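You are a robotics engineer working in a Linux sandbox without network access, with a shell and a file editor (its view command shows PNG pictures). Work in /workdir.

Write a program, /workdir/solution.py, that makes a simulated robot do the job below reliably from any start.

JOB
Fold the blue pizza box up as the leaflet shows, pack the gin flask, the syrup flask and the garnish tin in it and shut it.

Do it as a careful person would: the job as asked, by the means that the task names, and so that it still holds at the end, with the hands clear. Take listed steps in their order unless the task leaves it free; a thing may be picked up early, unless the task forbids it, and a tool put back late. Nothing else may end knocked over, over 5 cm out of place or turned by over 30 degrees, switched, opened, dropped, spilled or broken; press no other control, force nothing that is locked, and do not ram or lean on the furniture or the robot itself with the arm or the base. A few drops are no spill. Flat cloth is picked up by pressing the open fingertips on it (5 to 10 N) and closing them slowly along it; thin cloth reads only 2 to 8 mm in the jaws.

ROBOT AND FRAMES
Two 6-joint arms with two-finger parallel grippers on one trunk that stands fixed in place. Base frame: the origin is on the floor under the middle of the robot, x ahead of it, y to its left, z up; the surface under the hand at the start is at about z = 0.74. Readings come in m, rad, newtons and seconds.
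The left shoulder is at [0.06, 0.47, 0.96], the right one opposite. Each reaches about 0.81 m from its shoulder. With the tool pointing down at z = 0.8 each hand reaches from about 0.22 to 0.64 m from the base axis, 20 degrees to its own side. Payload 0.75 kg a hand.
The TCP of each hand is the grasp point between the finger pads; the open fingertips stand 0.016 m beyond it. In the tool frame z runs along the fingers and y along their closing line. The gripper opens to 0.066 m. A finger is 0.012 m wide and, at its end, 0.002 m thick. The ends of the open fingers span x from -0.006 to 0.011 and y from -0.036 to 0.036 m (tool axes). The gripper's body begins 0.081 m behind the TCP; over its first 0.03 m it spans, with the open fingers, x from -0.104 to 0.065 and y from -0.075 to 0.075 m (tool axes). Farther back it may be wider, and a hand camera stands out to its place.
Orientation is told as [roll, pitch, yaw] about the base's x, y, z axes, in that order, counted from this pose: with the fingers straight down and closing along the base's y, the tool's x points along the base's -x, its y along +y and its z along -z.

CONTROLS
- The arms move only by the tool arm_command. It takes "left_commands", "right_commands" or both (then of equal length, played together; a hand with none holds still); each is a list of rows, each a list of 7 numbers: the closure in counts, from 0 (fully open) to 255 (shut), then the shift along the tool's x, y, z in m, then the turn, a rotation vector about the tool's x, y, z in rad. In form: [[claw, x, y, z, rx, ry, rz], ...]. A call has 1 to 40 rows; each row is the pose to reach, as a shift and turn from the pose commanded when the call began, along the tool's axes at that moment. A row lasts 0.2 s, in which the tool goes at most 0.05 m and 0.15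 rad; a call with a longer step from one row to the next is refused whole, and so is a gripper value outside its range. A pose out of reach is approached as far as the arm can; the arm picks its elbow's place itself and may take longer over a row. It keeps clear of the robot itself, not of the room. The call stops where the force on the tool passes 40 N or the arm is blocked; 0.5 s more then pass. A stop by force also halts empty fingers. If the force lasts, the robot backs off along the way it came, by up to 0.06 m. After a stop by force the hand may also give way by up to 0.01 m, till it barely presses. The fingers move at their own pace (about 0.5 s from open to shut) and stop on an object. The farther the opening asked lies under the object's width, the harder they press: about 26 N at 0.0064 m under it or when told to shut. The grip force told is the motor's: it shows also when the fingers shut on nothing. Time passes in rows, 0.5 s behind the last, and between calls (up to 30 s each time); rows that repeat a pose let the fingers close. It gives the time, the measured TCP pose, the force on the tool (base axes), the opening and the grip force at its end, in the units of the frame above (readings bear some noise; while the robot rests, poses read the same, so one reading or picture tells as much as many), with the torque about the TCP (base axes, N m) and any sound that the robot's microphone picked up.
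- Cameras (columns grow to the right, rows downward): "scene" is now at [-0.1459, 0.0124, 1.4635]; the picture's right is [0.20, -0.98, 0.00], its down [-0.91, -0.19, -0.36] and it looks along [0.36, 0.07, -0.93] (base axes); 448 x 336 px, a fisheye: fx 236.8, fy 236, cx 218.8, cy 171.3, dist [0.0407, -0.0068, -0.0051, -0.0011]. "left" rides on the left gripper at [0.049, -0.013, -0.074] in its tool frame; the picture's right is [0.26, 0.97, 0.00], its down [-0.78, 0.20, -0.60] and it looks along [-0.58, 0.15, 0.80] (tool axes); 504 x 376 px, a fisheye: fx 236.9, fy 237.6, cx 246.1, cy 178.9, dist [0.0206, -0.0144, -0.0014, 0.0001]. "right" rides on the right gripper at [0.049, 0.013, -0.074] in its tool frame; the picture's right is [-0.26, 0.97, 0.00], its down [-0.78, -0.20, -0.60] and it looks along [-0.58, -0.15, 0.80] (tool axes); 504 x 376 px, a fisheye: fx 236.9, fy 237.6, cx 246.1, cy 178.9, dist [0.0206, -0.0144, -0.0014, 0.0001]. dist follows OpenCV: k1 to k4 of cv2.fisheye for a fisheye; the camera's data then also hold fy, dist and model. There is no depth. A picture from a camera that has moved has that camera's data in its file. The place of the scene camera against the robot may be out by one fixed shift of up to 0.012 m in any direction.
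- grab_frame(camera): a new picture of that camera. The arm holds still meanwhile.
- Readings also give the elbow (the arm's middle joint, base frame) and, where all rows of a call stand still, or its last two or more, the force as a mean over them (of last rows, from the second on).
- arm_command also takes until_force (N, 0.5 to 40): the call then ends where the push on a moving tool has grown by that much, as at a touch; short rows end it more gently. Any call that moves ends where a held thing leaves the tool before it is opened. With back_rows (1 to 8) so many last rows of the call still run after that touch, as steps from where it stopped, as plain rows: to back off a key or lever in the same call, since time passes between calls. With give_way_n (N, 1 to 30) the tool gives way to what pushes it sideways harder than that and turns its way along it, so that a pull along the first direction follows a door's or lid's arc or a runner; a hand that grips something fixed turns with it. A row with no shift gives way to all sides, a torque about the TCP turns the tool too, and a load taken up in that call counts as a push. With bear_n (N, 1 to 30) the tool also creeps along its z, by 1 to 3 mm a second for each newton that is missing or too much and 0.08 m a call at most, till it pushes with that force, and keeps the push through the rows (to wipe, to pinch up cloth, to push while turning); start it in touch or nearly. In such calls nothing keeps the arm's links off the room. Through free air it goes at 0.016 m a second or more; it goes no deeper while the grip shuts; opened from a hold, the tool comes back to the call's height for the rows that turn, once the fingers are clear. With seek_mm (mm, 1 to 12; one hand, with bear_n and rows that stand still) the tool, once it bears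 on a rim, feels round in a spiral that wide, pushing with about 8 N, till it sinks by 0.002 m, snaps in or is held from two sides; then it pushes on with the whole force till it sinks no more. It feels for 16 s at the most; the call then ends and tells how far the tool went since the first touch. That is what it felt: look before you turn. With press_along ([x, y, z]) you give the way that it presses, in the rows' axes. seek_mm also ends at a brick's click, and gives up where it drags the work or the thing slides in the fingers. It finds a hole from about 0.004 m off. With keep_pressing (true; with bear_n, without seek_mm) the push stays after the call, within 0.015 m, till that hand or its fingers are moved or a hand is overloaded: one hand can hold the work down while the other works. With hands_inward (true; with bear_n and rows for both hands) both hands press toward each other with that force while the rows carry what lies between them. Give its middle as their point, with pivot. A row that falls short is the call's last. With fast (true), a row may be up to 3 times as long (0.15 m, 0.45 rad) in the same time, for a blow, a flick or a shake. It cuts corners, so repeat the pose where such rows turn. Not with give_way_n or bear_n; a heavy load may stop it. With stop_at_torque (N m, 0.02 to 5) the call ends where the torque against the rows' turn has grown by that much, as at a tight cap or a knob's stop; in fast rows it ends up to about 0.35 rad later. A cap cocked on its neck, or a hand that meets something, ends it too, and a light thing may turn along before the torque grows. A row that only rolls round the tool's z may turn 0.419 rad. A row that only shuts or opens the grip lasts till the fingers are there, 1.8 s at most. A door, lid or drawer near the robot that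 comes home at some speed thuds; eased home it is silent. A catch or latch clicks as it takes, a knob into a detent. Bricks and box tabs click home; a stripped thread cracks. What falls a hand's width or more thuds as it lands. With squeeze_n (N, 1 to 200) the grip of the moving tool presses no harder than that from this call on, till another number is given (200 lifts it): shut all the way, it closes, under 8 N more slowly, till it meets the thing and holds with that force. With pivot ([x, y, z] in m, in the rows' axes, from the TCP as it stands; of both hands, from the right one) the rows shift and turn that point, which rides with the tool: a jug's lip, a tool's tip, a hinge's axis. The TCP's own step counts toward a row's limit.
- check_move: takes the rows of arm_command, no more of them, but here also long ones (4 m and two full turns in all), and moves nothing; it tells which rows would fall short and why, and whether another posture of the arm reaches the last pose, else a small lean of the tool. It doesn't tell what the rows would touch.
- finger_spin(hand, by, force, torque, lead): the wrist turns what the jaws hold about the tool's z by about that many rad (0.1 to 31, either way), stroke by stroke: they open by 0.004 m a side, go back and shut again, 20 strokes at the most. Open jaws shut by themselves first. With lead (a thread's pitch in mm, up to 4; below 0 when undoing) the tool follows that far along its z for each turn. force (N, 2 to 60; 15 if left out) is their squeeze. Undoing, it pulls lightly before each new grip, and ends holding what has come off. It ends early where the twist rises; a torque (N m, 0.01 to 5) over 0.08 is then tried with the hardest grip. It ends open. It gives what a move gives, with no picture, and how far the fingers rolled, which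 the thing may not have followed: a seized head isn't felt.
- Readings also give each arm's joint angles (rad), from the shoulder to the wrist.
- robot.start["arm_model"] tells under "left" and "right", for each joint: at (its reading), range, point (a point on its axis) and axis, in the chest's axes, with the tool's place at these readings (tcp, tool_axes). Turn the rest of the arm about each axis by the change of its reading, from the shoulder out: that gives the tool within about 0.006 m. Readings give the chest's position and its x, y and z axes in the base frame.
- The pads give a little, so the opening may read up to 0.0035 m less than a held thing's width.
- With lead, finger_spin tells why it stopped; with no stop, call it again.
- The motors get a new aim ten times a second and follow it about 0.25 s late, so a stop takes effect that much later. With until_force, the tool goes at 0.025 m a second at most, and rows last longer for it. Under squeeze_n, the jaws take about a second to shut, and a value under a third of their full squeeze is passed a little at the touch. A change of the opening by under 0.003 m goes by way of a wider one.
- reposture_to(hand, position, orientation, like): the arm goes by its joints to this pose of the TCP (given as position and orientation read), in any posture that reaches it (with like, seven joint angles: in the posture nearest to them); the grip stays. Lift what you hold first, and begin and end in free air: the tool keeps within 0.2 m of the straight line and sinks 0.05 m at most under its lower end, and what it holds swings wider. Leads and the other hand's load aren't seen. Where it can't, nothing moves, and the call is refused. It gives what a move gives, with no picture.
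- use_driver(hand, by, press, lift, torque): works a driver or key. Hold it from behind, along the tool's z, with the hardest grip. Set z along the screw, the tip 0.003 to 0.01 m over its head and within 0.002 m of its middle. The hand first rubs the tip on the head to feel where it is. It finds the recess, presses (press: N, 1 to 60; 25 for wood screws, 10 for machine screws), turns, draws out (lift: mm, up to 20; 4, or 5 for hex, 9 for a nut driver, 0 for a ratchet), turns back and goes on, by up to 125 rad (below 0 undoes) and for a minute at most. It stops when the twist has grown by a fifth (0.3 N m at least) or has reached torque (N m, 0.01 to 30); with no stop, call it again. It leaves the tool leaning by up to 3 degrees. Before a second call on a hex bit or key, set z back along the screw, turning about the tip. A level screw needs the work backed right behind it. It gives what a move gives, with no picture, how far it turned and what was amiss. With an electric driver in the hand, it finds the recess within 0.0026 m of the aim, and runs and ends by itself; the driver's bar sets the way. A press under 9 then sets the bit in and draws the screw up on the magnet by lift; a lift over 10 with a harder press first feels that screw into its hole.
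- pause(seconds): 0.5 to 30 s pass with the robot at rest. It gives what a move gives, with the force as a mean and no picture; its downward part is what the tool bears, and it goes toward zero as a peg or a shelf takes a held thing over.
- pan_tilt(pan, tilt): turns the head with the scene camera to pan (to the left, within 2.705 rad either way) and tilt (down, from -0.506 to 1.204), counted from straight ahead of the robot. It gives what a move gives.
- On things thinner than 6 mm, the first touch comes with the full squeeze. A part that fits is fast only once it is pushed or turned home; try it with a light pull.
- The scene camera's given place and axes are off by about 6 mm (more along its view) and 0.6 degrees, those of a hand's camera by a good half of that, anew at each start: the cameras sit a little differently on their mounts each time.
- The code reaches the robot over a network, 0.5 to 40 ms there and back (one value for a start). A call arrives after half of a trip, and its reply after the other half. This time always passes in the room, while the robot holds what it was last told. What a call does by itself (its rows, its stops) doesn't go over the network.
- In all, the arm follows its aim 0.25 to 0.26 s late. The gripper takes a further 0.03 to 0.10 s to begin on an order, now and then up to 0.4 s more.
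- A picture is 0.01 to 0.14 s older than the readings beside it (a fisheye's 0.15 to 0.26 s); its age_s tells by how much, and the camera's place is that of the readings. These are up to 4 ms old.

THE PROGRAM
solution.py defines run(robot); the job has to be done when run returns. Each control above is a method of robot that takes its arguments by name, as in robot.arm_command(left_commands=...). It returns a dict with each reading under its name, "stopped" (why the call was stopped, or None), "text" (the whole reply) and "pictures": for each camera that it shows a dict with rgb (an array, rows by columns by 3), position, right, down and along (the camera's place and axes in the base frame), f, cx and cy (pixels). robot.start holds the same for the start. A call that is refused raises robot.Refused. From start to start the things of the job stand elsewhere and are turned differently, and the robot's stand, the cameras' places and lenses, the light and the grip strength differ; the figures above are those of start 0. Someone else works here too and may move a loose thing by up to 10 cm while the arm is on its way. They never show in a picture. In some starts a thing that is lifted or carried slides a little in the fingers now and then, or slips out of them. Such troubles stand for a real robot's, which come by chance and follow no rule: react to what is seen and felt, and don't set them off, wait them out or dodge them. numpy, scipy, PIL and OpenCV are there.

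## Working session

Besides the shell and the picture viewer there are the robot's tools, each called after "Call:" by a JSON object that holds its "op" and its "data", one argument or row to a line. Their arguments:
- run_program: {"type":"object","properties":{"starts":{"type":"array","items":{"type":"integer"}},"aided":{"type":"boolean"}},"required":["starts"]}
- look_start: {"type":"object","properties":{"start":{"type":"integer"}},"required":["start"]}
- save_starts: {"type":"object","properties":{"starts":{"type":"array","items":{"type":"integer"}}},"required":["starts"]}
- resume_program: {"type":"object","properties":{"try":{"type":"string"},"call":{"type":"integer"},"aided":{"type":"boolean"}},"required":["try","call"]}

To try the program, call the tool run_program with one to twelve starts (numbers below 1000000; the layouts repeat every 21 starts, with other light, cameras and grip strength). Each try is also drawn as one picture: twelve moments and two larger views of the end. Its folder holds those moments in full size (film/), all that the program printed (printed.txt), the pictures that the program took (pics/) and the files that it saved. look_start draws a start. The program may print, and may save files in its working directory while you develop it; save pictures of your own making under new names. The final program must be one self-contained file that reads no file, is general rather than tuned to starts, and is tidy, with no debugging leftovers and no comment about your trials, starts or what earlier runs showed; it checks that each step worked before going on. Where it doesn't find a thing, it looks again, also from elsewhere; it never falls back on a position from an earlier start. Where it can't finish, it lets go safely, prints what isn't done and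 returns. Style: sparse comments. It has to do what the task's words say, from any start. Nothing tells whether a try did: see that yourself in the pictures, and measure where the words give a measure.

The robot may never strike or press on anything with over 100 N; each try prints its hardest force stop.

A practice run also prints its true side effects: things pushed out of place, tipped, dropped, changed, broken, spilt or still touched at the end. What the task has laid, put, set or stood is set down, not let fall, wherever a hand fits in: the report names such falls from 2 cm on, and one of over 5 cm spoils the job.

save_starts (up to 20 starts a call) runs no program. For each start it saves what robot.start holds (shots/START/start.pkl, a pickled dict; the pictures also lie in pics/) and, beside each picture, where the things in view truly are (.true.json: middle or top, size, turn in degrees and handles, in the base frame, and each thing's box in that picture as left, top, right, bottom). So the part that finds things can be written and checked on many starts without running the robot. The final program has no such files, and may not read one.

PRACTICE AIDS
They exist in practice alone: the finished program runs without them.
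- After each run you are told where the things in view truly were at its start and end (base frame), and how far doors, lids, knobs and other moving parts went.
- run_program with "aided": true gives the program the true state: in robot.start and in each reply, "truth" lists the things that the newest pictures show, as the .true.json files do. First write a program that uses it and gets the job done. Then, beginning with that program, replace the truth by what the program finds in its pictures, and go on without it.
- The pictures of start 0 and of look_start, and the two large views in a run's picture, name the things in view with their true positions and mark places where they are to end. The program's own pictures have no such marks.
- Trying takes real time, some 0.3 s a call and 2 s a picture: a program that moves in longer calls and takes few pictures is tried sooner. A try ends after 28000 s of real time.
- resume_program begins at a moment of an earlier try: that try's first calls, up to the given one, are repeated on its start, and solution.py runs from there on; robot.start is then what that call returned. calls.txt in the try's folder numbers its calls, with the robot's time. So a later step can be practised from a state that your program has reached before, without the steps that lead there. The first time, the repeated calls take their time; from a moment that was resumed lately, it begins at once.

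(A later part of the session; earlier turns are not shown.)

```bash
cd /workdir && cat model.py | head -90; cat dev.py | head -120
```

```text
from numpy.lib.stride_tricks import sliding_window_view
from scipy.ndimage import gaussian_filter1d, maximum_filter1d
from scipy.optimize import least_squares


def cos(degrees):
    return math.cos(D(degrees))


def sin(degrees):
    return math.sin(D(degrees))


def pose(p, R=np.eye(3)):
    T = np.eye(4)
    T[:3, :3], T[:3, 3] = R, p
    return T


def apply(T, P):
    return np.asarray(P, float) @ T[:3, :3].T + T[:3, 3]


def mirrored(half):
    return half + [(-x, y) for x, y in half[::-1]]


def make_panels():
    """Panel name -> (parent, hinge point, outward way, outline) of the flat blank, in mm."""
    out = {'base': (None, (0, 0), (0, 1), mirrored([(91.5, -96.5), (91.5, 96.5)]))}
    out['front'] = ('base', (0, 96.5), (0, 1), mirrored([(92.3, 96.5), (92.3, 147.6)]))
    out['top'] = ('front', (0, 147.6), (0, 1), mirrored([(90, 147.6), (90, 154.3)]))
    out['inner'] = ('top', (0, 154.3), (0, 1), mirrored([(88.3, 154.3), (86.3, 202)]))
    out['back'] = ('base', (0, -96.5), (0, -1), mirrored([(91, -147.6), (91, -96.5)]))
    out['lid'] = ('back', (0, -147.6), (0, -1), mirrored([(86.8, -330.8), (86.8, -147.6)]))
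    out['flap'] = ('lid', (0, -330.8), (0, -1), mirrored([(69.4, -372), (81.4, -330.8)]))
    wing = [(86.8, -323), (128.7, -305.7), (128.7, -199.5), (119.8, -182), (112.7, -171), (105, -162), (97, -156.5), (86.8, -153)]
    for s in (1, -1):
        flip = lambda pts: [(s * x, y) for x, y in pts][::s]
        out['side', s] = ('base', (91.5 * s, 0), (s, 0), flip([(91.5, -93.2), (142.8, -93.2), (142.8, 93.2), (91.5, 93.2)]))
        out['wing', s] = ('lid', (86.8 * s, 0), (s, 0), flip(wing))
        for e, top, end in ((1, 141.2, 151.7), (-1, 140.3, 151.0)):
            ear = [(95, 93.2), (top, 93.2), (top, 131.3), (top - 9.7, end), (95, end)]
            out['ear', s, e] = (('side', s), (0, 93.2 * e), (0, e), flip([(x, e * y) for x, y in ear][::e]))
    return out


PANELS = make_panels()
CARD = 0.003


def panel_frames(angles):
    F = {}
    for name, (parent, at, way, _) in PANELS.items():
        if parent is None:
            F[name] = np.eye(4)
            continue
        c, s = cos(angles.get(name, 0)), sin(angles.get(name, 0))
        u, v = way
        R = np.array([[v * v + u * u * c, 0, -u * s], [0, u * u + v * v * c, -v * s], [u * s, v * s, c]])
        o = np.array([at[0] / 1000, at[1] / 1000, CARD / 2])
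        F[name] = F[parent] @ pose(o - R @ o, R)
    return F


class Prism:
    """A convex outline (mm, anticlockwise) between two heights, with a shade for each face: 1 coloured, -1 not."""

    def __init__(self, part, outline, low, high, shades, rims):
        self.part = part
        pts = np.array(outline, float) / 1000
        way = np.roll(pts, -1, 0) - pts
        length = np.linalg.norm(way, axis=1)
        out = np.c_[way[:, 1], -way[:, 0], 0 * length] / length[:, None]
        self.normals = np.vstack([out, [0, 0, 1], [0, 0, -1]]).astype(np.float32)
        self.offsets = np.r_[(out[:, :2] * pts).sum(1), high / 1000, -low / 1000].astype(np.float32)
        self.shades = np.array(shades, np.float32)
        self.corners = np.array([[*p, z / 1000] for p in pts for z in (low, high)])
        marks = [(*(p + w * (k + 0.5) / n), z / 1000, *w / d * 0.003, 0)
                 for z in rims for p, w, d in zip(pts, way, length) for n in [max(1, round(d / 0.003))] for k in range(n)]
        self.marks, self.ways = np.array(marks)[:, :3], np.array(marks)[:, 3:]

    def hit(self, M, eye, rays):
        normals = (self.normals @ M[:3, :3].T).astype(np.float32)
        slope = normals @ rays.T
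        t = (self.offsets - normals @ (eye - M[:3, 3]).astype(np.float32))[:, None] / (slope + 1e-9)
        enter = np.where(slope < 0, t, -1)
        near = enter.max(0)
        return np.where((near > 0) & (near < np.where(slope < 0, 9, t).min(0)), near, 9), self.shades[enter.argmax(0)]



# ---------------- development harness
import pickle, base64, builtins, sys, traceback, time, zlib
np.set_printoptions(suppress=True, linewidth=220, precision=1)
NAMES = {'left side': ('side', 1), 'right side': ('side', -1), 'front wall': 'front', 'wall top': 'top', 'inner wall': 'inner', 'back wall': 'back', 'lid': 'lid', 'lid flap': 'flap',
         'left lid wing': ('wing', 1), 'right lid wing': ('wing', -1), 'left front ear': ('ear', 1, 1), 'left back ear': ('ear', 1, -1), 'right front ear': ('ear', -1, 1), 'right back ear': ('ear', -1, -1)}
def short(k): return k if isinstance(k, str) else k[0][0] + ''.join('+' if s > 0 else '-' for s in k[1:])
def say(*a):
    with open('out.txt', 'a') as f: builtins.print(*a, file=f)
def where():
    f, out = sys._getframe(1), []
    while f:
        n = f.f_lineno
        for name, lo, hi in SPANS:
            if lo < n <= hi and f.f_code.co_filename == where.__code__.co_filename and f.f_code.co_name not in ('send', 'pause', 'frame', '<lambda>', 'both', '<genexpr>'): out.append('%s:%d' % (f.f_code.co_name, n - lo))
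        f = f.f_back
    return '<'.join(out[:2])
class Spy:
    def __init__(s, robot):
        s.robot, s.start, s.Refused = robot, robot.start, robot.Refused
        s.st = dict(calls=0, true={}, told={}, B=None, tb=None, things={}, start=None); s.log = []; s.g = None
    def note(s, r, kind, kw):
        st = s.st
        for t in r.get('truth', []):
            n = t['name'].replace('blue pizza box ', ''); st['things'][n] = t
            if 'now' in t and n in NAMES: st['true'][NAMES[n]] = t['now']
            if n == 'blue pizza box': st['B'] = planar(*t['centre'][:2], D(t['yaw'] - 180)); st['tb'] = (round(t['centre'][0] * 1000), round(t['centre'][1] * 1000), round(t['yaw'] % 360 - 180), t['tilt'])
        now = {k: round(v, 1 if abs(v) < 4 else None) for k, v in st['true'].items()}
        ch = ['%s=%s' % (short(k), v) for k, v in now.items() if abs(v - st['told'].get(k, 0)) > (0.9 if abs(v) < 4 else 1.5)]
        st['told'].update({k: v for k, v in now.items() if '%s=%s' % (short(k), v) in ch})
        pos = {'box': st['tb'], **{n[:3]: (*[round(c * 1000) for c in t['centre'][:2]], round(t['yaw']), t['tilt'], round(t['centre'][2] * 1000 - 740)) for n, t in st['things'].items() if n in ITEMS}}
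        for n, v in pos.items():
            if v and (n not in st['told'] or np.abs(np.subtract(v, st['told'][n])).max() > 2): ch.append('%s=%s' % (n, ','.join(map(str, v)))); st['told'][n] = v
        x = ''
        for h in SIDE:
            if h + '_commands' in kw and st['B'] is not None and s.g:
                T = pose(r[h + '_position'], rpy2R(r[h + '_orientation']))
                x += ' %s%s o%.0f f%.1f' % (h[0], np.round(apply(np.linalg.inv(st['B']) @ T, getattr(s.g, h).spot) * 1000).astype(int).tolist(), r[h + '_opening'] * 1000, r[h + '_grasp_force'])
                F = np.array(r[h + '_contact_force']); x += ' F%s' % np.round(F).astype(int).tolist() if np.linalg.norm(F) > 27 else ''
        extra = [l[:160] for l in r.get('text', '').split('\n') if l and not l.startswith(('t:', 'left_', 'right_', 'left joints', 'right joints', 'chest', 'head', 'stops so far'))] if kind in ('arm_command', 'pause') else []
        if kind == 'arm_command' or ch or extra: say('#%d %s%s' % (st['calls'], where(), x.replace(', ', ' ')), *ch, *['!' + e for e in extra])
    def __getattr__(s, kind):
        def call(**kw):
            r = getattr(s.robot, kind)(**kw); s.st['calls'] += 1; s.note(r, kind, kw)
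            return {k: v for k, v in r.items() if k != 'truth'}
        return call
    def picture(s, cam, **kw):
        d = dict(vars(cam)); d['rgb'] = cv2.imencode('.png', cam.rgb)[1]; d['view'] = zlib.compress(np.uint8(cam.view).tobytes())
        s.log.append(dict(call=s.st['calls'], cam=d, where=where(), true=dict(s.st['true']), trueB=s.st['B'], things=dict(s.st['things']), **kw))
def spy_on(spy):
    match, items = Job.match, find_items
    def m(g, cam, places, slack, error, about, share, **kw):
        args = dict(places=places, slack=slack, error=error, about=about, kw=kw, angles=dict(g.angles), doubt=dict(g.doubt), options=list(g.options)); before = dict(g.angles)
        b = match(g, cam, places, slack, error, about, share, **kw); st = spy.st
        spy.picture(cam, args=args, fit=b and (b.B, b.angles))
        x = 'NO MATCH'
        if b:
            x = '%d/%d odd%.0f' % (b.found, b.shown, b.odd)
            if st['B'] is not None:
                X = apply(np.linalg.inv(b.B), about); e = lambda B: np.round((apply(B, X) - apply(st['B'], X)) * 1000).astype(int).tolist()
                x += ' local%s world%s %.0f' % (e(b.B), np.round((b.place - st['B'])[:2, 3] * 1000).astype(int).tolist(), (heading(b.place) - heading(st['B']) + 180) % 360 - 180)
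            x += ' ' + ' '.join('%s:%.0f(%s)' % (short(k), g.angles[k], '%.0f' % st['true'][k] if k in st['true'] else '?') for k in g.doubt if k in args['options'][0] or abs(g.angles[k] - st['true'].get(k, g.angles[k])) > 5) + (' UNSURE' if g.options[0] else '')
        say('   see #%d %s %s' % (st['calls'], where(), x.replace(', ', ' ')))
        return b
    def err(n, T):
        t = spy.st['things'].get(n)
        return '%s%s' % (n[:3], [round(v) for v in ((*(T[:2, 3] - t['centre'][:2]) * 1000, ((heading(T) - t['yaw'] + 180) % 360 - 180) * ('tin' not in n)) if t else (*T[:2, 3] * 1000, heading(T)))])
    def fi(cam, allowed):
        out = items(cam, allowed); spy.picture(cam, items=out)
        say('   items #%d' % spy.st['calls'], where(), *[err(n, T).replace(', ', ' ') for n, T in out.items()]); return out
    def f1(fit1):
        def f(cam, T):
            out = fit1(cam, T); found = spy.log[-1]['items']; name = min(found, key=lambda n: apart(found[n], out)[0])
            spy.log[-1]['item'] = (name, out); say('   item', err(name, out).replace(', ', ' '), 'z%.0f' % (out[2, 3] * 1000 - 740)); return out
        return f
    Job.match = m; globals().update(find_items=fi, fit_tin=f1(fit_tin), fit_flask=f1(fit_flask))
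    Failed.__init__ = lambda e, *a: (Exception.__init__(e, *a), say('   FAILED', where(), *a) if 'out of view' not in a[0] else 0)[0]
def run(robot):
    spy = Spy(robot); spy_on(spy); g = Job(spy); spy.g = g; first = 0
    if STATE:
        st = pickle.loads(zlib.decompress(base64.b64decode(STATE))); first = st.pop('step'); spy.st = st.pop('spy')
        for h in SIDE: vars(getattr(g, h)).update(st.pop(h))
        vars(g).update(st)
    else: spy.note(robot.start, 'start', {})
    try:
        for k, (what, done, step) in list(enumerate(STEPS))[first:]:
            st = {n: v for n, v in vars(g).items() if n not in ('robot', 'last', 'left', 'right')}
            st.update({h: {n: v for n, v in vars(getattr(g, h)).items() if n != 'rig'} for h in SIDE}, step=k, spy=spy.st)
            pickle.dump(st, open('cp_%d.pkl' % k, 'wb')); say('-- %d %s: call %d t %.0f' % (k, what, spy.st['calls'], g.last['t']))
            if k == UNTIL: break
            def counted(g, n=[0]):
                n[0] += 1
                if n[0] > TRIES: raise KeyboardInterrupt
                step(g)
            trouble = attempt(g, done, counted)
            if trouble: say('GAVE UP', what, trouble); break
        else: say('-- DONE t %.0f' % g.last['t'])
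    except KeyboardInterrupt: say('GAVE UP', what, 'tries')
    except Exception: say('CRASH', traceback.format_exc())
    finally:
        spy.grab_frame(camera='scene'); say('END', ' '.join('%s=%.0f' % (short(k), v) for k, v in spy.st['true'].items()))
        pickle.dump(spy.log, open('log.pkl', 'wb'))
```

```bash
cd /workdir && for d in runs/07[0-5]_start*; do if grep -q "^-- 8 " $d/out.txt; then echo $d; awk '/^-- 7 /{p=1} /^-- 9 /{p=0} p' $d/out.txt | grep -E "click|^-- 8|top=|inner=" | sed -E 's/ (e[+-][+-]|s[+-]|back|lid|w[+-])=[-0-9.]+//g; s/<roll_front//' | cut -c1-130 | awk '/o(8|9|1[0-3]) f/{p=1} p'; fi; done 2>/dev/null | head -120
```

```text
runs/072_start12
#328 squeeze:269:293 l[-13 77 14] o10 f1.4 inner=108 top=70 !stopped in row 3 (left hand): the held thing left the tool; the comma
#330 squeeze:269:293 l[-15 80 13] o8 f32.8 inner=110
#332 squeeze:269:295 l[-13 81 11] o10 f32.4 inner=101 top=80 !heard: click, click
#334 roll_front:297 l[-15 87 4] o30 f0.0 inner=99
-- 8 click the tabs home: call 341 t 658
runs/072_start17
#340 squeeze:269:293 l[-27 90 3] o10 f1.7 top=77 inner=102
#343 squeeze:269:295 l[-26 93 3] o10 f31.1 top=80 !heard: click, click
#345 roll_front:297 l[-28 100 8] o29 f0.1 inner=99 box=364,-101,2,0
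-- 8 click the tabs home: call 352 t 676
runs/072_start3
#262 squeeze:269:293 l[-27 86 12] o8 f18.6 top=70 inner=110
#263 squeeze:269:294 l[-27 86 12] o8 f19.7 top=73 inner=108
#264 squeeze:269:295 l[-28 86 10] o10 f22.3 top=80 inner=101 !heard: click, click
-- 8 click the tabs home: call 273 t 551
runs/073_start14
#473 squeeze:277:301 l[-16 88 5] o8 f24.1 inner=107 top=73 box=359,-108,4,0 !stopped in row 3 (left hand): the held thing left the
#474 squeeze:277:301 l[-16 88 6] o9 f11.0 inner=100 top=80
#475 squeeze:277:301 l[-16 91 5] o8 f32.6 !heard: click, click
#480 roll_front:306 l[-16 105 5] o66 f0.1 inner=98 box=362,-118,5,0
-- 8 click the tabs home: call 486 t 918
runs/073_start18
#402 squeeze:277:301 l[-25 87 7] o12 f12.0 top=69 inner=107
#403 squeeze:277:301 l[-26 91 7] o8 f33.0 inner=111
#405 squeeze:277:303 l[-26 92 5] o11 f32.7 top=78 inner=103 !stopped in row 4 (left hand): the force on the tool passed its limit 
#407 let_go:121 l[-25 93 7] o30 f0.1 inner=101
-- 8 click the tabs home: call 412 t 776
#419 press:26<seat_tabs:322 l[-1 87 60] o66 f0.1 top=81 inner=98 !heard: click, click
#420 press:27<seat_tabs:322 l[-1 88 59] o66 f0.0 top=84 inner=95
runs/073_start3
#267 squeeze:277:301 l[-24 83 12] o10 f2.0 front=90 top=70 inner=109 !stopped in row 3 (left hand): the held thing left the tool; 
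#268 squeeze:277:301 l[-23 83 14] o10 f1.4 top=76 inner=102
#269 squeeze:277:301 l[-23 86 13] o8 f22.7 top=78
#271 squeeze:277:303 l[-24 87 10] o10 f26.4 top=81 inner=100 box=369,-111,2,0 !heard: click, click
#273 roll_front:305 l[-23 88 15] o30 f0.0 inner=98
-- 8 click the tabs home: call 280 t 560
runs/073_start8
#342 squeeze:277:301 l[-16 79 5] o12 f11.4 front=90 top=70 inner=106
#343 squeeze:277:301 l[-16 84 6] o8 f20.2 inner=110
#345 squeeze:277:303 l[-16 84 4] o11 f33.1 top=73 inner=107
#348 let_go:122 r[-2 -42 58] o66 f0.1 top=76 inner=103
-- 8 click the tabs home: call 354 t 665
#361 press:26<seat_tabs:322 l[2 83 59] o66 f0.1 top=81 inner=98 !heard: click, click
#362 press:27<seat_tabs:322 l[1 84 59] o65 f0.1 top=84 inner=95
runs/074_start14
#309 squeeze:278:302 l[-18 86 5] o12 f10.0 inner=107 top=70
#310 squeeze:278:302 l[-19 91 5] o8 f21.2 inner=109 top=72
#311 squeeze:278:304 l[-19 91 4] o8 f20.9 inner=107
#312 squeeze:278:305 l[-20 91 4] o10 f27.4 top=74
#315 roll_front:308 l[-18 91 5] o30 f0.0 inner=102 top=76
#318 roll_front:311 r[0 -15 83] o66 f0.1 top=78 box=355,-112,4,0
-- 8 click the tabs home: call 322 t 634
#330 press:27<seat_tabs:325 l[0 95 57] o66 f0.0 inner=99 top=80 !heard: click, click
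runs/074_start18
#412 squeeze:278:302 l[-25 91 6] o8 f33.2 inner=111
#414 squeeze:278:305 l[-26 92 5] o10 f32.6 top=72 inner=108 !stopped in row 4 (left hand): the force on the tool passed its limit 
#416 roll_front:308 l[-26 88 12] o30 f0.0 top=70
-- 8 click the tabs home: call 423 t 770
#438 seat_tabs:334 l[44 95 10] o8 f21.9 inner=110
#439 seat_tabs:335 l[43 96 8] o10 f26.3 top=79 inner=102
#440 seat_tabs:336 l[43 102 7] o29 f0.0 inner=100 box=364,-104,-2,0
#447 seat_tabs:335 l[-43 97 8] o10 f32.7 !heard: click, click
#448 seat_tabs:336 l[-44 100 8] o29 f0.1 top=81 inner=98
runs/074_start8
#354 squeeze:278:302 l[-19 80 6] o12 f10.8 top=70 inner=107
#355 squeeze:278:302 l[-20 84 6] o8 f33.4 inner=110
#357 squeeze:278:305 l[-20 86 5] o11 f32.8 top=76 inner=105 box=370,-105,-2,0 !stopped in row 4 (left hand): the force on the tool
#358 roll_front:307 l[-21 84 6] o8 f33.2 top=74
#359 roll_front:308 l[-20 85 7] o30 f0.1 top=77 inner=102
-- 8 click the tabs home: call 366 t 685
#372 press:26<seat_tabs:325 l[-5 88 58] o66 f0.0 top=80 inner=100
#373 press:27<seat_tabs:325 l[-5 89 57] o66 f0.1 !heard: click, click
runs/075_start11
#361 squeeze:281:305 l[-14 91 4] o13 f0.7 front=90 inner=104 !stopped in row 3 (left hand): the held thing left the tool; the comm
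#362 squeeze:281:305 l[-14 91 4] o10 f1.3 r[-12 -19 5] o66 f0.0 inner=100 top=80
#368 roll_front:310 l[-8 97 87] o66 f0.0 !heard: click, click
-- 8 click the tabs home: call 373 t 711
runs/075_start15
#408 squeeze:281:305 l[-18 96 6] o8 f17.8 front=90 top=70 inner=110
#411 roll_front:308 l[-16 96 9] o30 f0.1 inner=108
-- 8 click the tabs home: call 418 t 788
#423 seat_tabs:333 l[-4 102 8] o8 f21.9 inner=110 box=356,-106,5,0
#424 seat_tabs:334 l[-5 102 8] o9 f25.4 top=79 inner=101
#425 seat_tabs:335 l[-5 102 8] o9 f23.1 !heard: click, click
```

```bash
cd /workdir; grep -h -o '"name": "[^"]*"' shots/0/pics/*.true.json 2>/dev/null | sort | uniq | head -40; ls shots/0 shots/0/pics
```

```text
"name": "blue pizza box back wall"
"name": "blue pizza box front wall"
"name": "blue pizza box inner wall"
"name": "blue pizza box inside"
"name": "blue pizza box left back ear"
"name": "blue pizza box left front ear"
"name": "blue pizza box left side"
"name": "blue pizza box lid"
"name": "blue pizza box right back ear"
"name": "blue pizza box right front ear"
"name": "blue pizza box right side"
"name": "blue pizza box wall top"
"name": "blue pizza box"
"name": "garnish tin"
"name": "gin flask"
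"name": "syrup flask"
shots/0:
pics
start.pkl

shots/0/pics:
000_left.json
000_left.png
000_left.true.json
000_right.json
000_right.png
000_right.true.json
000_scene.json
000_scene.png
000_scene.true.json
```

```bash
cd /workdir && awk '/^def roll_front/{p=1} /^def rolled/{p=0} p' runs/072_start3/solution.py | tail -22; awk '/^def roll_front/{p=1} /^def rolled/{p=0} p' runs/074_start8/solution.py | tail -16; grep -o "gar=[-0-9,]*" runs/075_start5/out.txt | head; grep -n "gar=" runs/075_start5/out.txt | cut -c1-120
```

```text
        squeeze(y, z, lean, 0, push=(0, 0, -11), step=0.003)
    for _ in range(5):
        if a.tip(B)[2] < 9.5:
            break
        z -= min(4, a.tip(B)[2] - 7.5)
        squeeze(y, z, 0, push=(0, 0, -11), step=0.001, hold=1)
    z = a.tip(B)[2]
    for y, less in (77, 5), (83, 5), (89, 9):
        squeeze(y, z, 0, less, push=(0, 0, -5), step=0.003, hold=2)
    squeeze(y, z - 3, 0, push=(0, 0, -15), hold=1)
    squeeze(y, z - 3, -8, push=(0, 0, -15), turn=0.04)
    g.pause(3)
    a.move(B @ E @ hand([88, 0, 8], aim(0, 0, 10), -3.5), opening=0.03, hold=1)
    a.jaws(OPEN)
    a.rise(0.08)
    pin.rise(0.07)
    g.park(pin)
    a.go(g.B @ hand([0, 70, 90], aim(90, 0, 10)))
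    g.look(a)
    g.angles.update({part: 88 for part in EARS if rolled(g)})


        squeeze(y, z, 0, less, push=(0, 0, -5), step=0.003, hold=2)
    with contextlib.suppress(Failed):
        squeeze(y, z - 1, 0, push=(0, 0, -12), hold=1)
        squeeze(y, z - 1, -8, push=(0, 0, -12), turn=0.04)
        g.pause(3)
    a.move(B @ E @ hand([88, 0, 10], aim(0, 0, 10), -3.5), hold=1)
    a.jaws(0.03)
    a.jaws(OPEN)
    a.rise(0.08)
    pin.rise(0.07)
    g.park(pin)
    a.go(g.B @ hand([0, 70, 90], aim(90, 0, 10)))
    g.look(a)
    g.angles.update({part: 88 for part in EARS if rolled(g)})


gar=573,-47,-20,0,12
gar=572,-48,-20,1,45
gar=270,119,38,3,53
gar=270,123,38,3,55
gar=270,123,39,3,47
gar=272,137,39,3,13
gar=271,138,39,0,12
gar=269,136,34,0,12
gar=325,77,35,0,12
1:#0  box=405,-280,-21,0 gin=436,19,70,0,11 syr=577,44,-108,0,11 gar=573,-47,-20,0,12
58:#62 carry:67<make_room:140 r[87 271 35] o46 f31.1 F[22 18 -8] gar=572,-48,-20,1,45
59:#63 carry:68<make_room:140 r[-259 324 45] o46 f30.9 gar=270,119,38,3,53
60:#64 set_down:88<carry:74 r[-260 327 46] o46 f31.0 gar=270,123,38,3,55
61:#65 set_down:88<carry:74 r[-261 327 39] o46 f31.1 gar=270,123,39,3,47
62:#66 set_down:91<carry:74 r[-263 341 5] o46 f31.2 gar=272,137,39,3,13
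63:#67 set_down:92<carry:74 r[-264 340 2] o54 f0.0 gar=271,138,39,0,12
64:#68 set_down:93<carry:74 r[-250 304 78] o66 f0.1 gar=269,136,34,0,12
351:#387 roll_front:292 l[-18 174 55] o66 f0.0 gar=325,77,35,0,12
```

```bash
cd /workdir && cat items.py | sed -n 1,200p
```

```text
WIDTH = {'garnish tin': 0.048, 'gin flask': 0.04, 'syrup flask': 0.04}


def grasps(name):
    """Ways to take the item, in its own frame, each with what it costs."""
    tin = 'tin' in name
    turns = [(t, 0) for t in range(0, 360, 15)] if tin else itertools.product((0, 180), (0, -12, 12, -24, 24))
    for (turn, skew), pitch, roll in itertools.product(turns, range(-40, 51, 10), (0, -12, 12)):
        low = 8 + 3 * abs(sin(pitch)) + 30 * abs(sin(roll))
        G = hand([0, 0 if tin else -11, 17], aim(turn + skew, roll, pitch)) @ up((17 - low) / cos(pitch) / 1000)
        yield (pitch / 20) ** 2 + (roll / 5) ** 2 + (skew / 6) ** 2, G, not skew and not roll


def plan_carry(g, name, goals, arms, exact):
    """The cheapest hand, grasp and goal; goals are costs with poses."""
    H, best = cv2.dilate(g.heights(name), np.ones((3, 3))), (math.inf, None)

    def cost(a, T, opening):
        total = effort(a.h, T)
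        if total < math.inf and effort(a.h, T @ up(-0.08)) < math.inf and min(clearance(H, T @ up(-d), opening) for d in (0, 0.02, 0.04, 0.08)) > 0:
            return total
        return math.inf

    picks = [(c + cost(a, g.items[name] @ G, OPEN), a, G) for c, G, square in grasps(name) for a in arms if square or not exact]
    for c, a, G in sorted(picks, key=lambda p: p[0])[:80]:
        for more, goal in goals:
            if c + more < best[0]:
                best = min(best, (c + more + cost(a, goal @ G, WIDTH[name] + 0.006), (a, G, goal)), key=lambda b: b[0])
    return best[1]


def spot(g, a, name, in_box=False):
    """Finds the item again from the hand above it; tells whether it lay as was thought."""
    cam, was = a.camera(), g.items[name]
    found = find_items(cam, g.table & near(was[:3, 3], 0.14))
    if name not in found:
        raise Failed('the %s is not where it was' % name)
    g.items[name] = fit_tin(cam, pose(found[name][:3, 3], was[:3, :3])) if 'tin' in name else fit_flask(cam, found[name])
    box = in_box and g.match(cam, [g.B], 0.005, HAND_ERROR, a.read()[:3, 3], 0.65)
    if box:
        T = box.place @ np.linalg.inv(box.B) @ g.items[name]
        g.items[name] = planar(*T[:2, 3], D(heading(T)))
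    d, turn = apart(was, g.items[name])
    return d < 0.02 and turn < D(15)


def carry(g, name, goals, arms, into_box=False):
    """Takes the item to the best goal that a hand can serve; tells whether there was one."""
    for _ in range(3):
        way = plan_carry(g, name, goals, arms, into_box)
        if way is None:
            return False
        a, G, goal = way
        g.park(*{g.left, g.right} - {a})
        a.finger(0)
        a.go(g.items[name] @ G @ up(-0.08), OPEN)
        if spot(g, a, name):
            break
    T, B = g.items[name] @ G, g.B
    a.settle(T @ up(-0.035))
    a.move(T, step=0.006)
    a.pinch(WIDTH[name] - 0.007, WIDTH[name] + 0.012)
    was = g.items.pop(name)
    try:
        a.rise(0.04)
        a.go(goal @ G @ up(-0.075 if into_box else -0.04), clear=0.07 if into_box else 0.04)
        if into_box and holds(a, name):
            goal = g.look(a, loaded=True) @ np.linalg.inv(B) @ goal
    except Failed:
        set_down(a, was @ G, name)
        raise
    set_down(a, goal @ G, name)
    g.items[name] = pose([*goal[:2, 3], TABLE], goal[:3, :3])
    spot(g, a, name, into_box)
    return True


def holds(a, name):
    return a.squeeze() > 10 and a.opening() > WIDTH[name] - 0.012


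def set_down(a, T, name):
    if holds(a, name) and apart(a.want, T)[0] > 0.1:
        a.go(T @ up(-0.06), clear=0.07)
    if holds(a, name):
        a.settle(T @ up(-0.035), 0.0025)
    if not holds(a, name):
        raise Failed('the %s slipped from the fingers' % name)
    a.move(T, step=0.005, push=(0, 0, -4))
    a.jaws(WIDTH[name] + 0.006, 3)
    a.move(T @ up(-0.045), T @ up(-0.085), opening=[None, OPEN], step=0.012)


def workspace(g):
    """Where the box and the finger that lifts its front will pass."""
    if g.angles['front'] > 80:
        return paint([P for B in (g.B, station(LID_PLACE)) for P in box_shapes(B, g.angles)], 0.012)
    folded = {FAR: 90, NEAR: 90}
    shapes = box_shapes(station(FRONT_PLACE), folded) + [footprint([(-35, 0), (5, 0), (5, 232), (-35, 232)], station(FRONT_PLACE))]
    if g.angles[NEAR] < 80:
        shapes += box_shapes(station(NEAR_PLACE), {FAR: 90})
    for k in np.linspace(0, 1, 9) if g.angles[FAR] < 80 else [0]:
        shapes += box_shapes(blend(g.B, station(FLAT), k), g.angles)
    return paint(shapes, 0.01)


def free_places(g, name, taken):
    """Poses on the table, clear of what is taken and of the other items, that the left hand reaches."""
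    others = paint([footprint(ITEMS[k], T) for k, T in g.items.items() if k != name], 0.025)
    blocked = np.float32(taken | others | (cv2.erode(np.uint8(g.table), np.ones((7, 7))) == 0))
    reach = np.linalg.norm(GRID - shoulder('left')[:2], axis=2)
    cost = np.linalg.norm(GRID - g.items[name][:2, 3], axis=2) * 8 + (np.maximum(reach - 0.5, 0) / 0.06) ** 2
    out, here = [], planar(0.4, 0, 0)
    for turn in range(0, 360, 30):
        x, y = cells(here[:3, 3])
        shape = paint([footprint(ITEMS[name], planar(0.4, 0, D(turn)))])[y - 18:y + 19, x - 18:x + 19]
        left = np.where((cv2.filter2D(blocked, -1, np.float32(shape)) < 0.5) & (GRID[..., 0] > 0.27) & (reach < 0.64), cost, math.inf)
        for _ in range(4):
            at = np.unravel_index(left.argmin(), left.shape)
            if left[at] < math.inf:
                out.append((left[at], planar(*GRID[at], D(turn))))
                left[near(GRID[at], 0.04)] = math.inf
    return sorted(out, key=lambda goal: goal[0])


def in_the_way(g):
    taken = workspace(g)
    return [name for name, T in sorted(g.items.items(), reverse=True)
            if (paint([footprint(ITEMS[name], T)]) & taken).sum() > 12 or np.linalg.norm((T[:3, 3] - shoulder('left'))[:2]) > 0.665]


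def make_room(g):
    """Sets aside what lies in the box's way or beyond the left hand's reach."""
    for name in in_the_way(g):
        arms, box = (g.left, g.right), paint(box_shapes(g.B, g.angles), 0.015)
        for taken in workspace(g), box, workspace(g):
            if name in in_the_way(g):
                carry(g, name, free_places(g, name, taken), arms)
    g.park()


def berths(g, name):
    if 'tin' in name:
        return [(0, g.B @ pose([0, -0.053, CARD], Rz(D(turn)))) for turn in range(0, 360, 15)]
    others = [apply(np.linalg.inv(g.B), T[:3, 3])[0] for k, T in g.items.items() if 'flask' in k and k != name and inside(g, k)]
    return [(cost + (x < 0), g.B @ pose([x, y, CARD], Rz(D(turn))))
            for x in (0.032, -0.032) if all(x * other < 0 for other in others) for cost, y, turn in ((0, 0.015, 180), (1.5, 0.021, 0))]


def inside(g, name):
    if name not in g.items:
        return False
    x, y, _ = footprint(ITEMS[name], np.linalg.inv(g.B) @ g.items[name]).T
    return np.abs(x).max() < 0.08 and -0.088 < y.min() and y.max() < 0.074


def pack(g, name):
    release(g)
    g.park(g.right)
    if name not in g.items:
        g.survey()
    if name not in g.items:
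        raise Failed('the %s is not to be seen' % name)
    if carry(g, name, berths(g, name), [g.left], True) or inside(g, name):
        g.laid.add(name)
    else:
        carry(g, name, free_places(g, name, paint(box_shapes(g.B, g.angles), 0.035)), (g.left, g.right))
```

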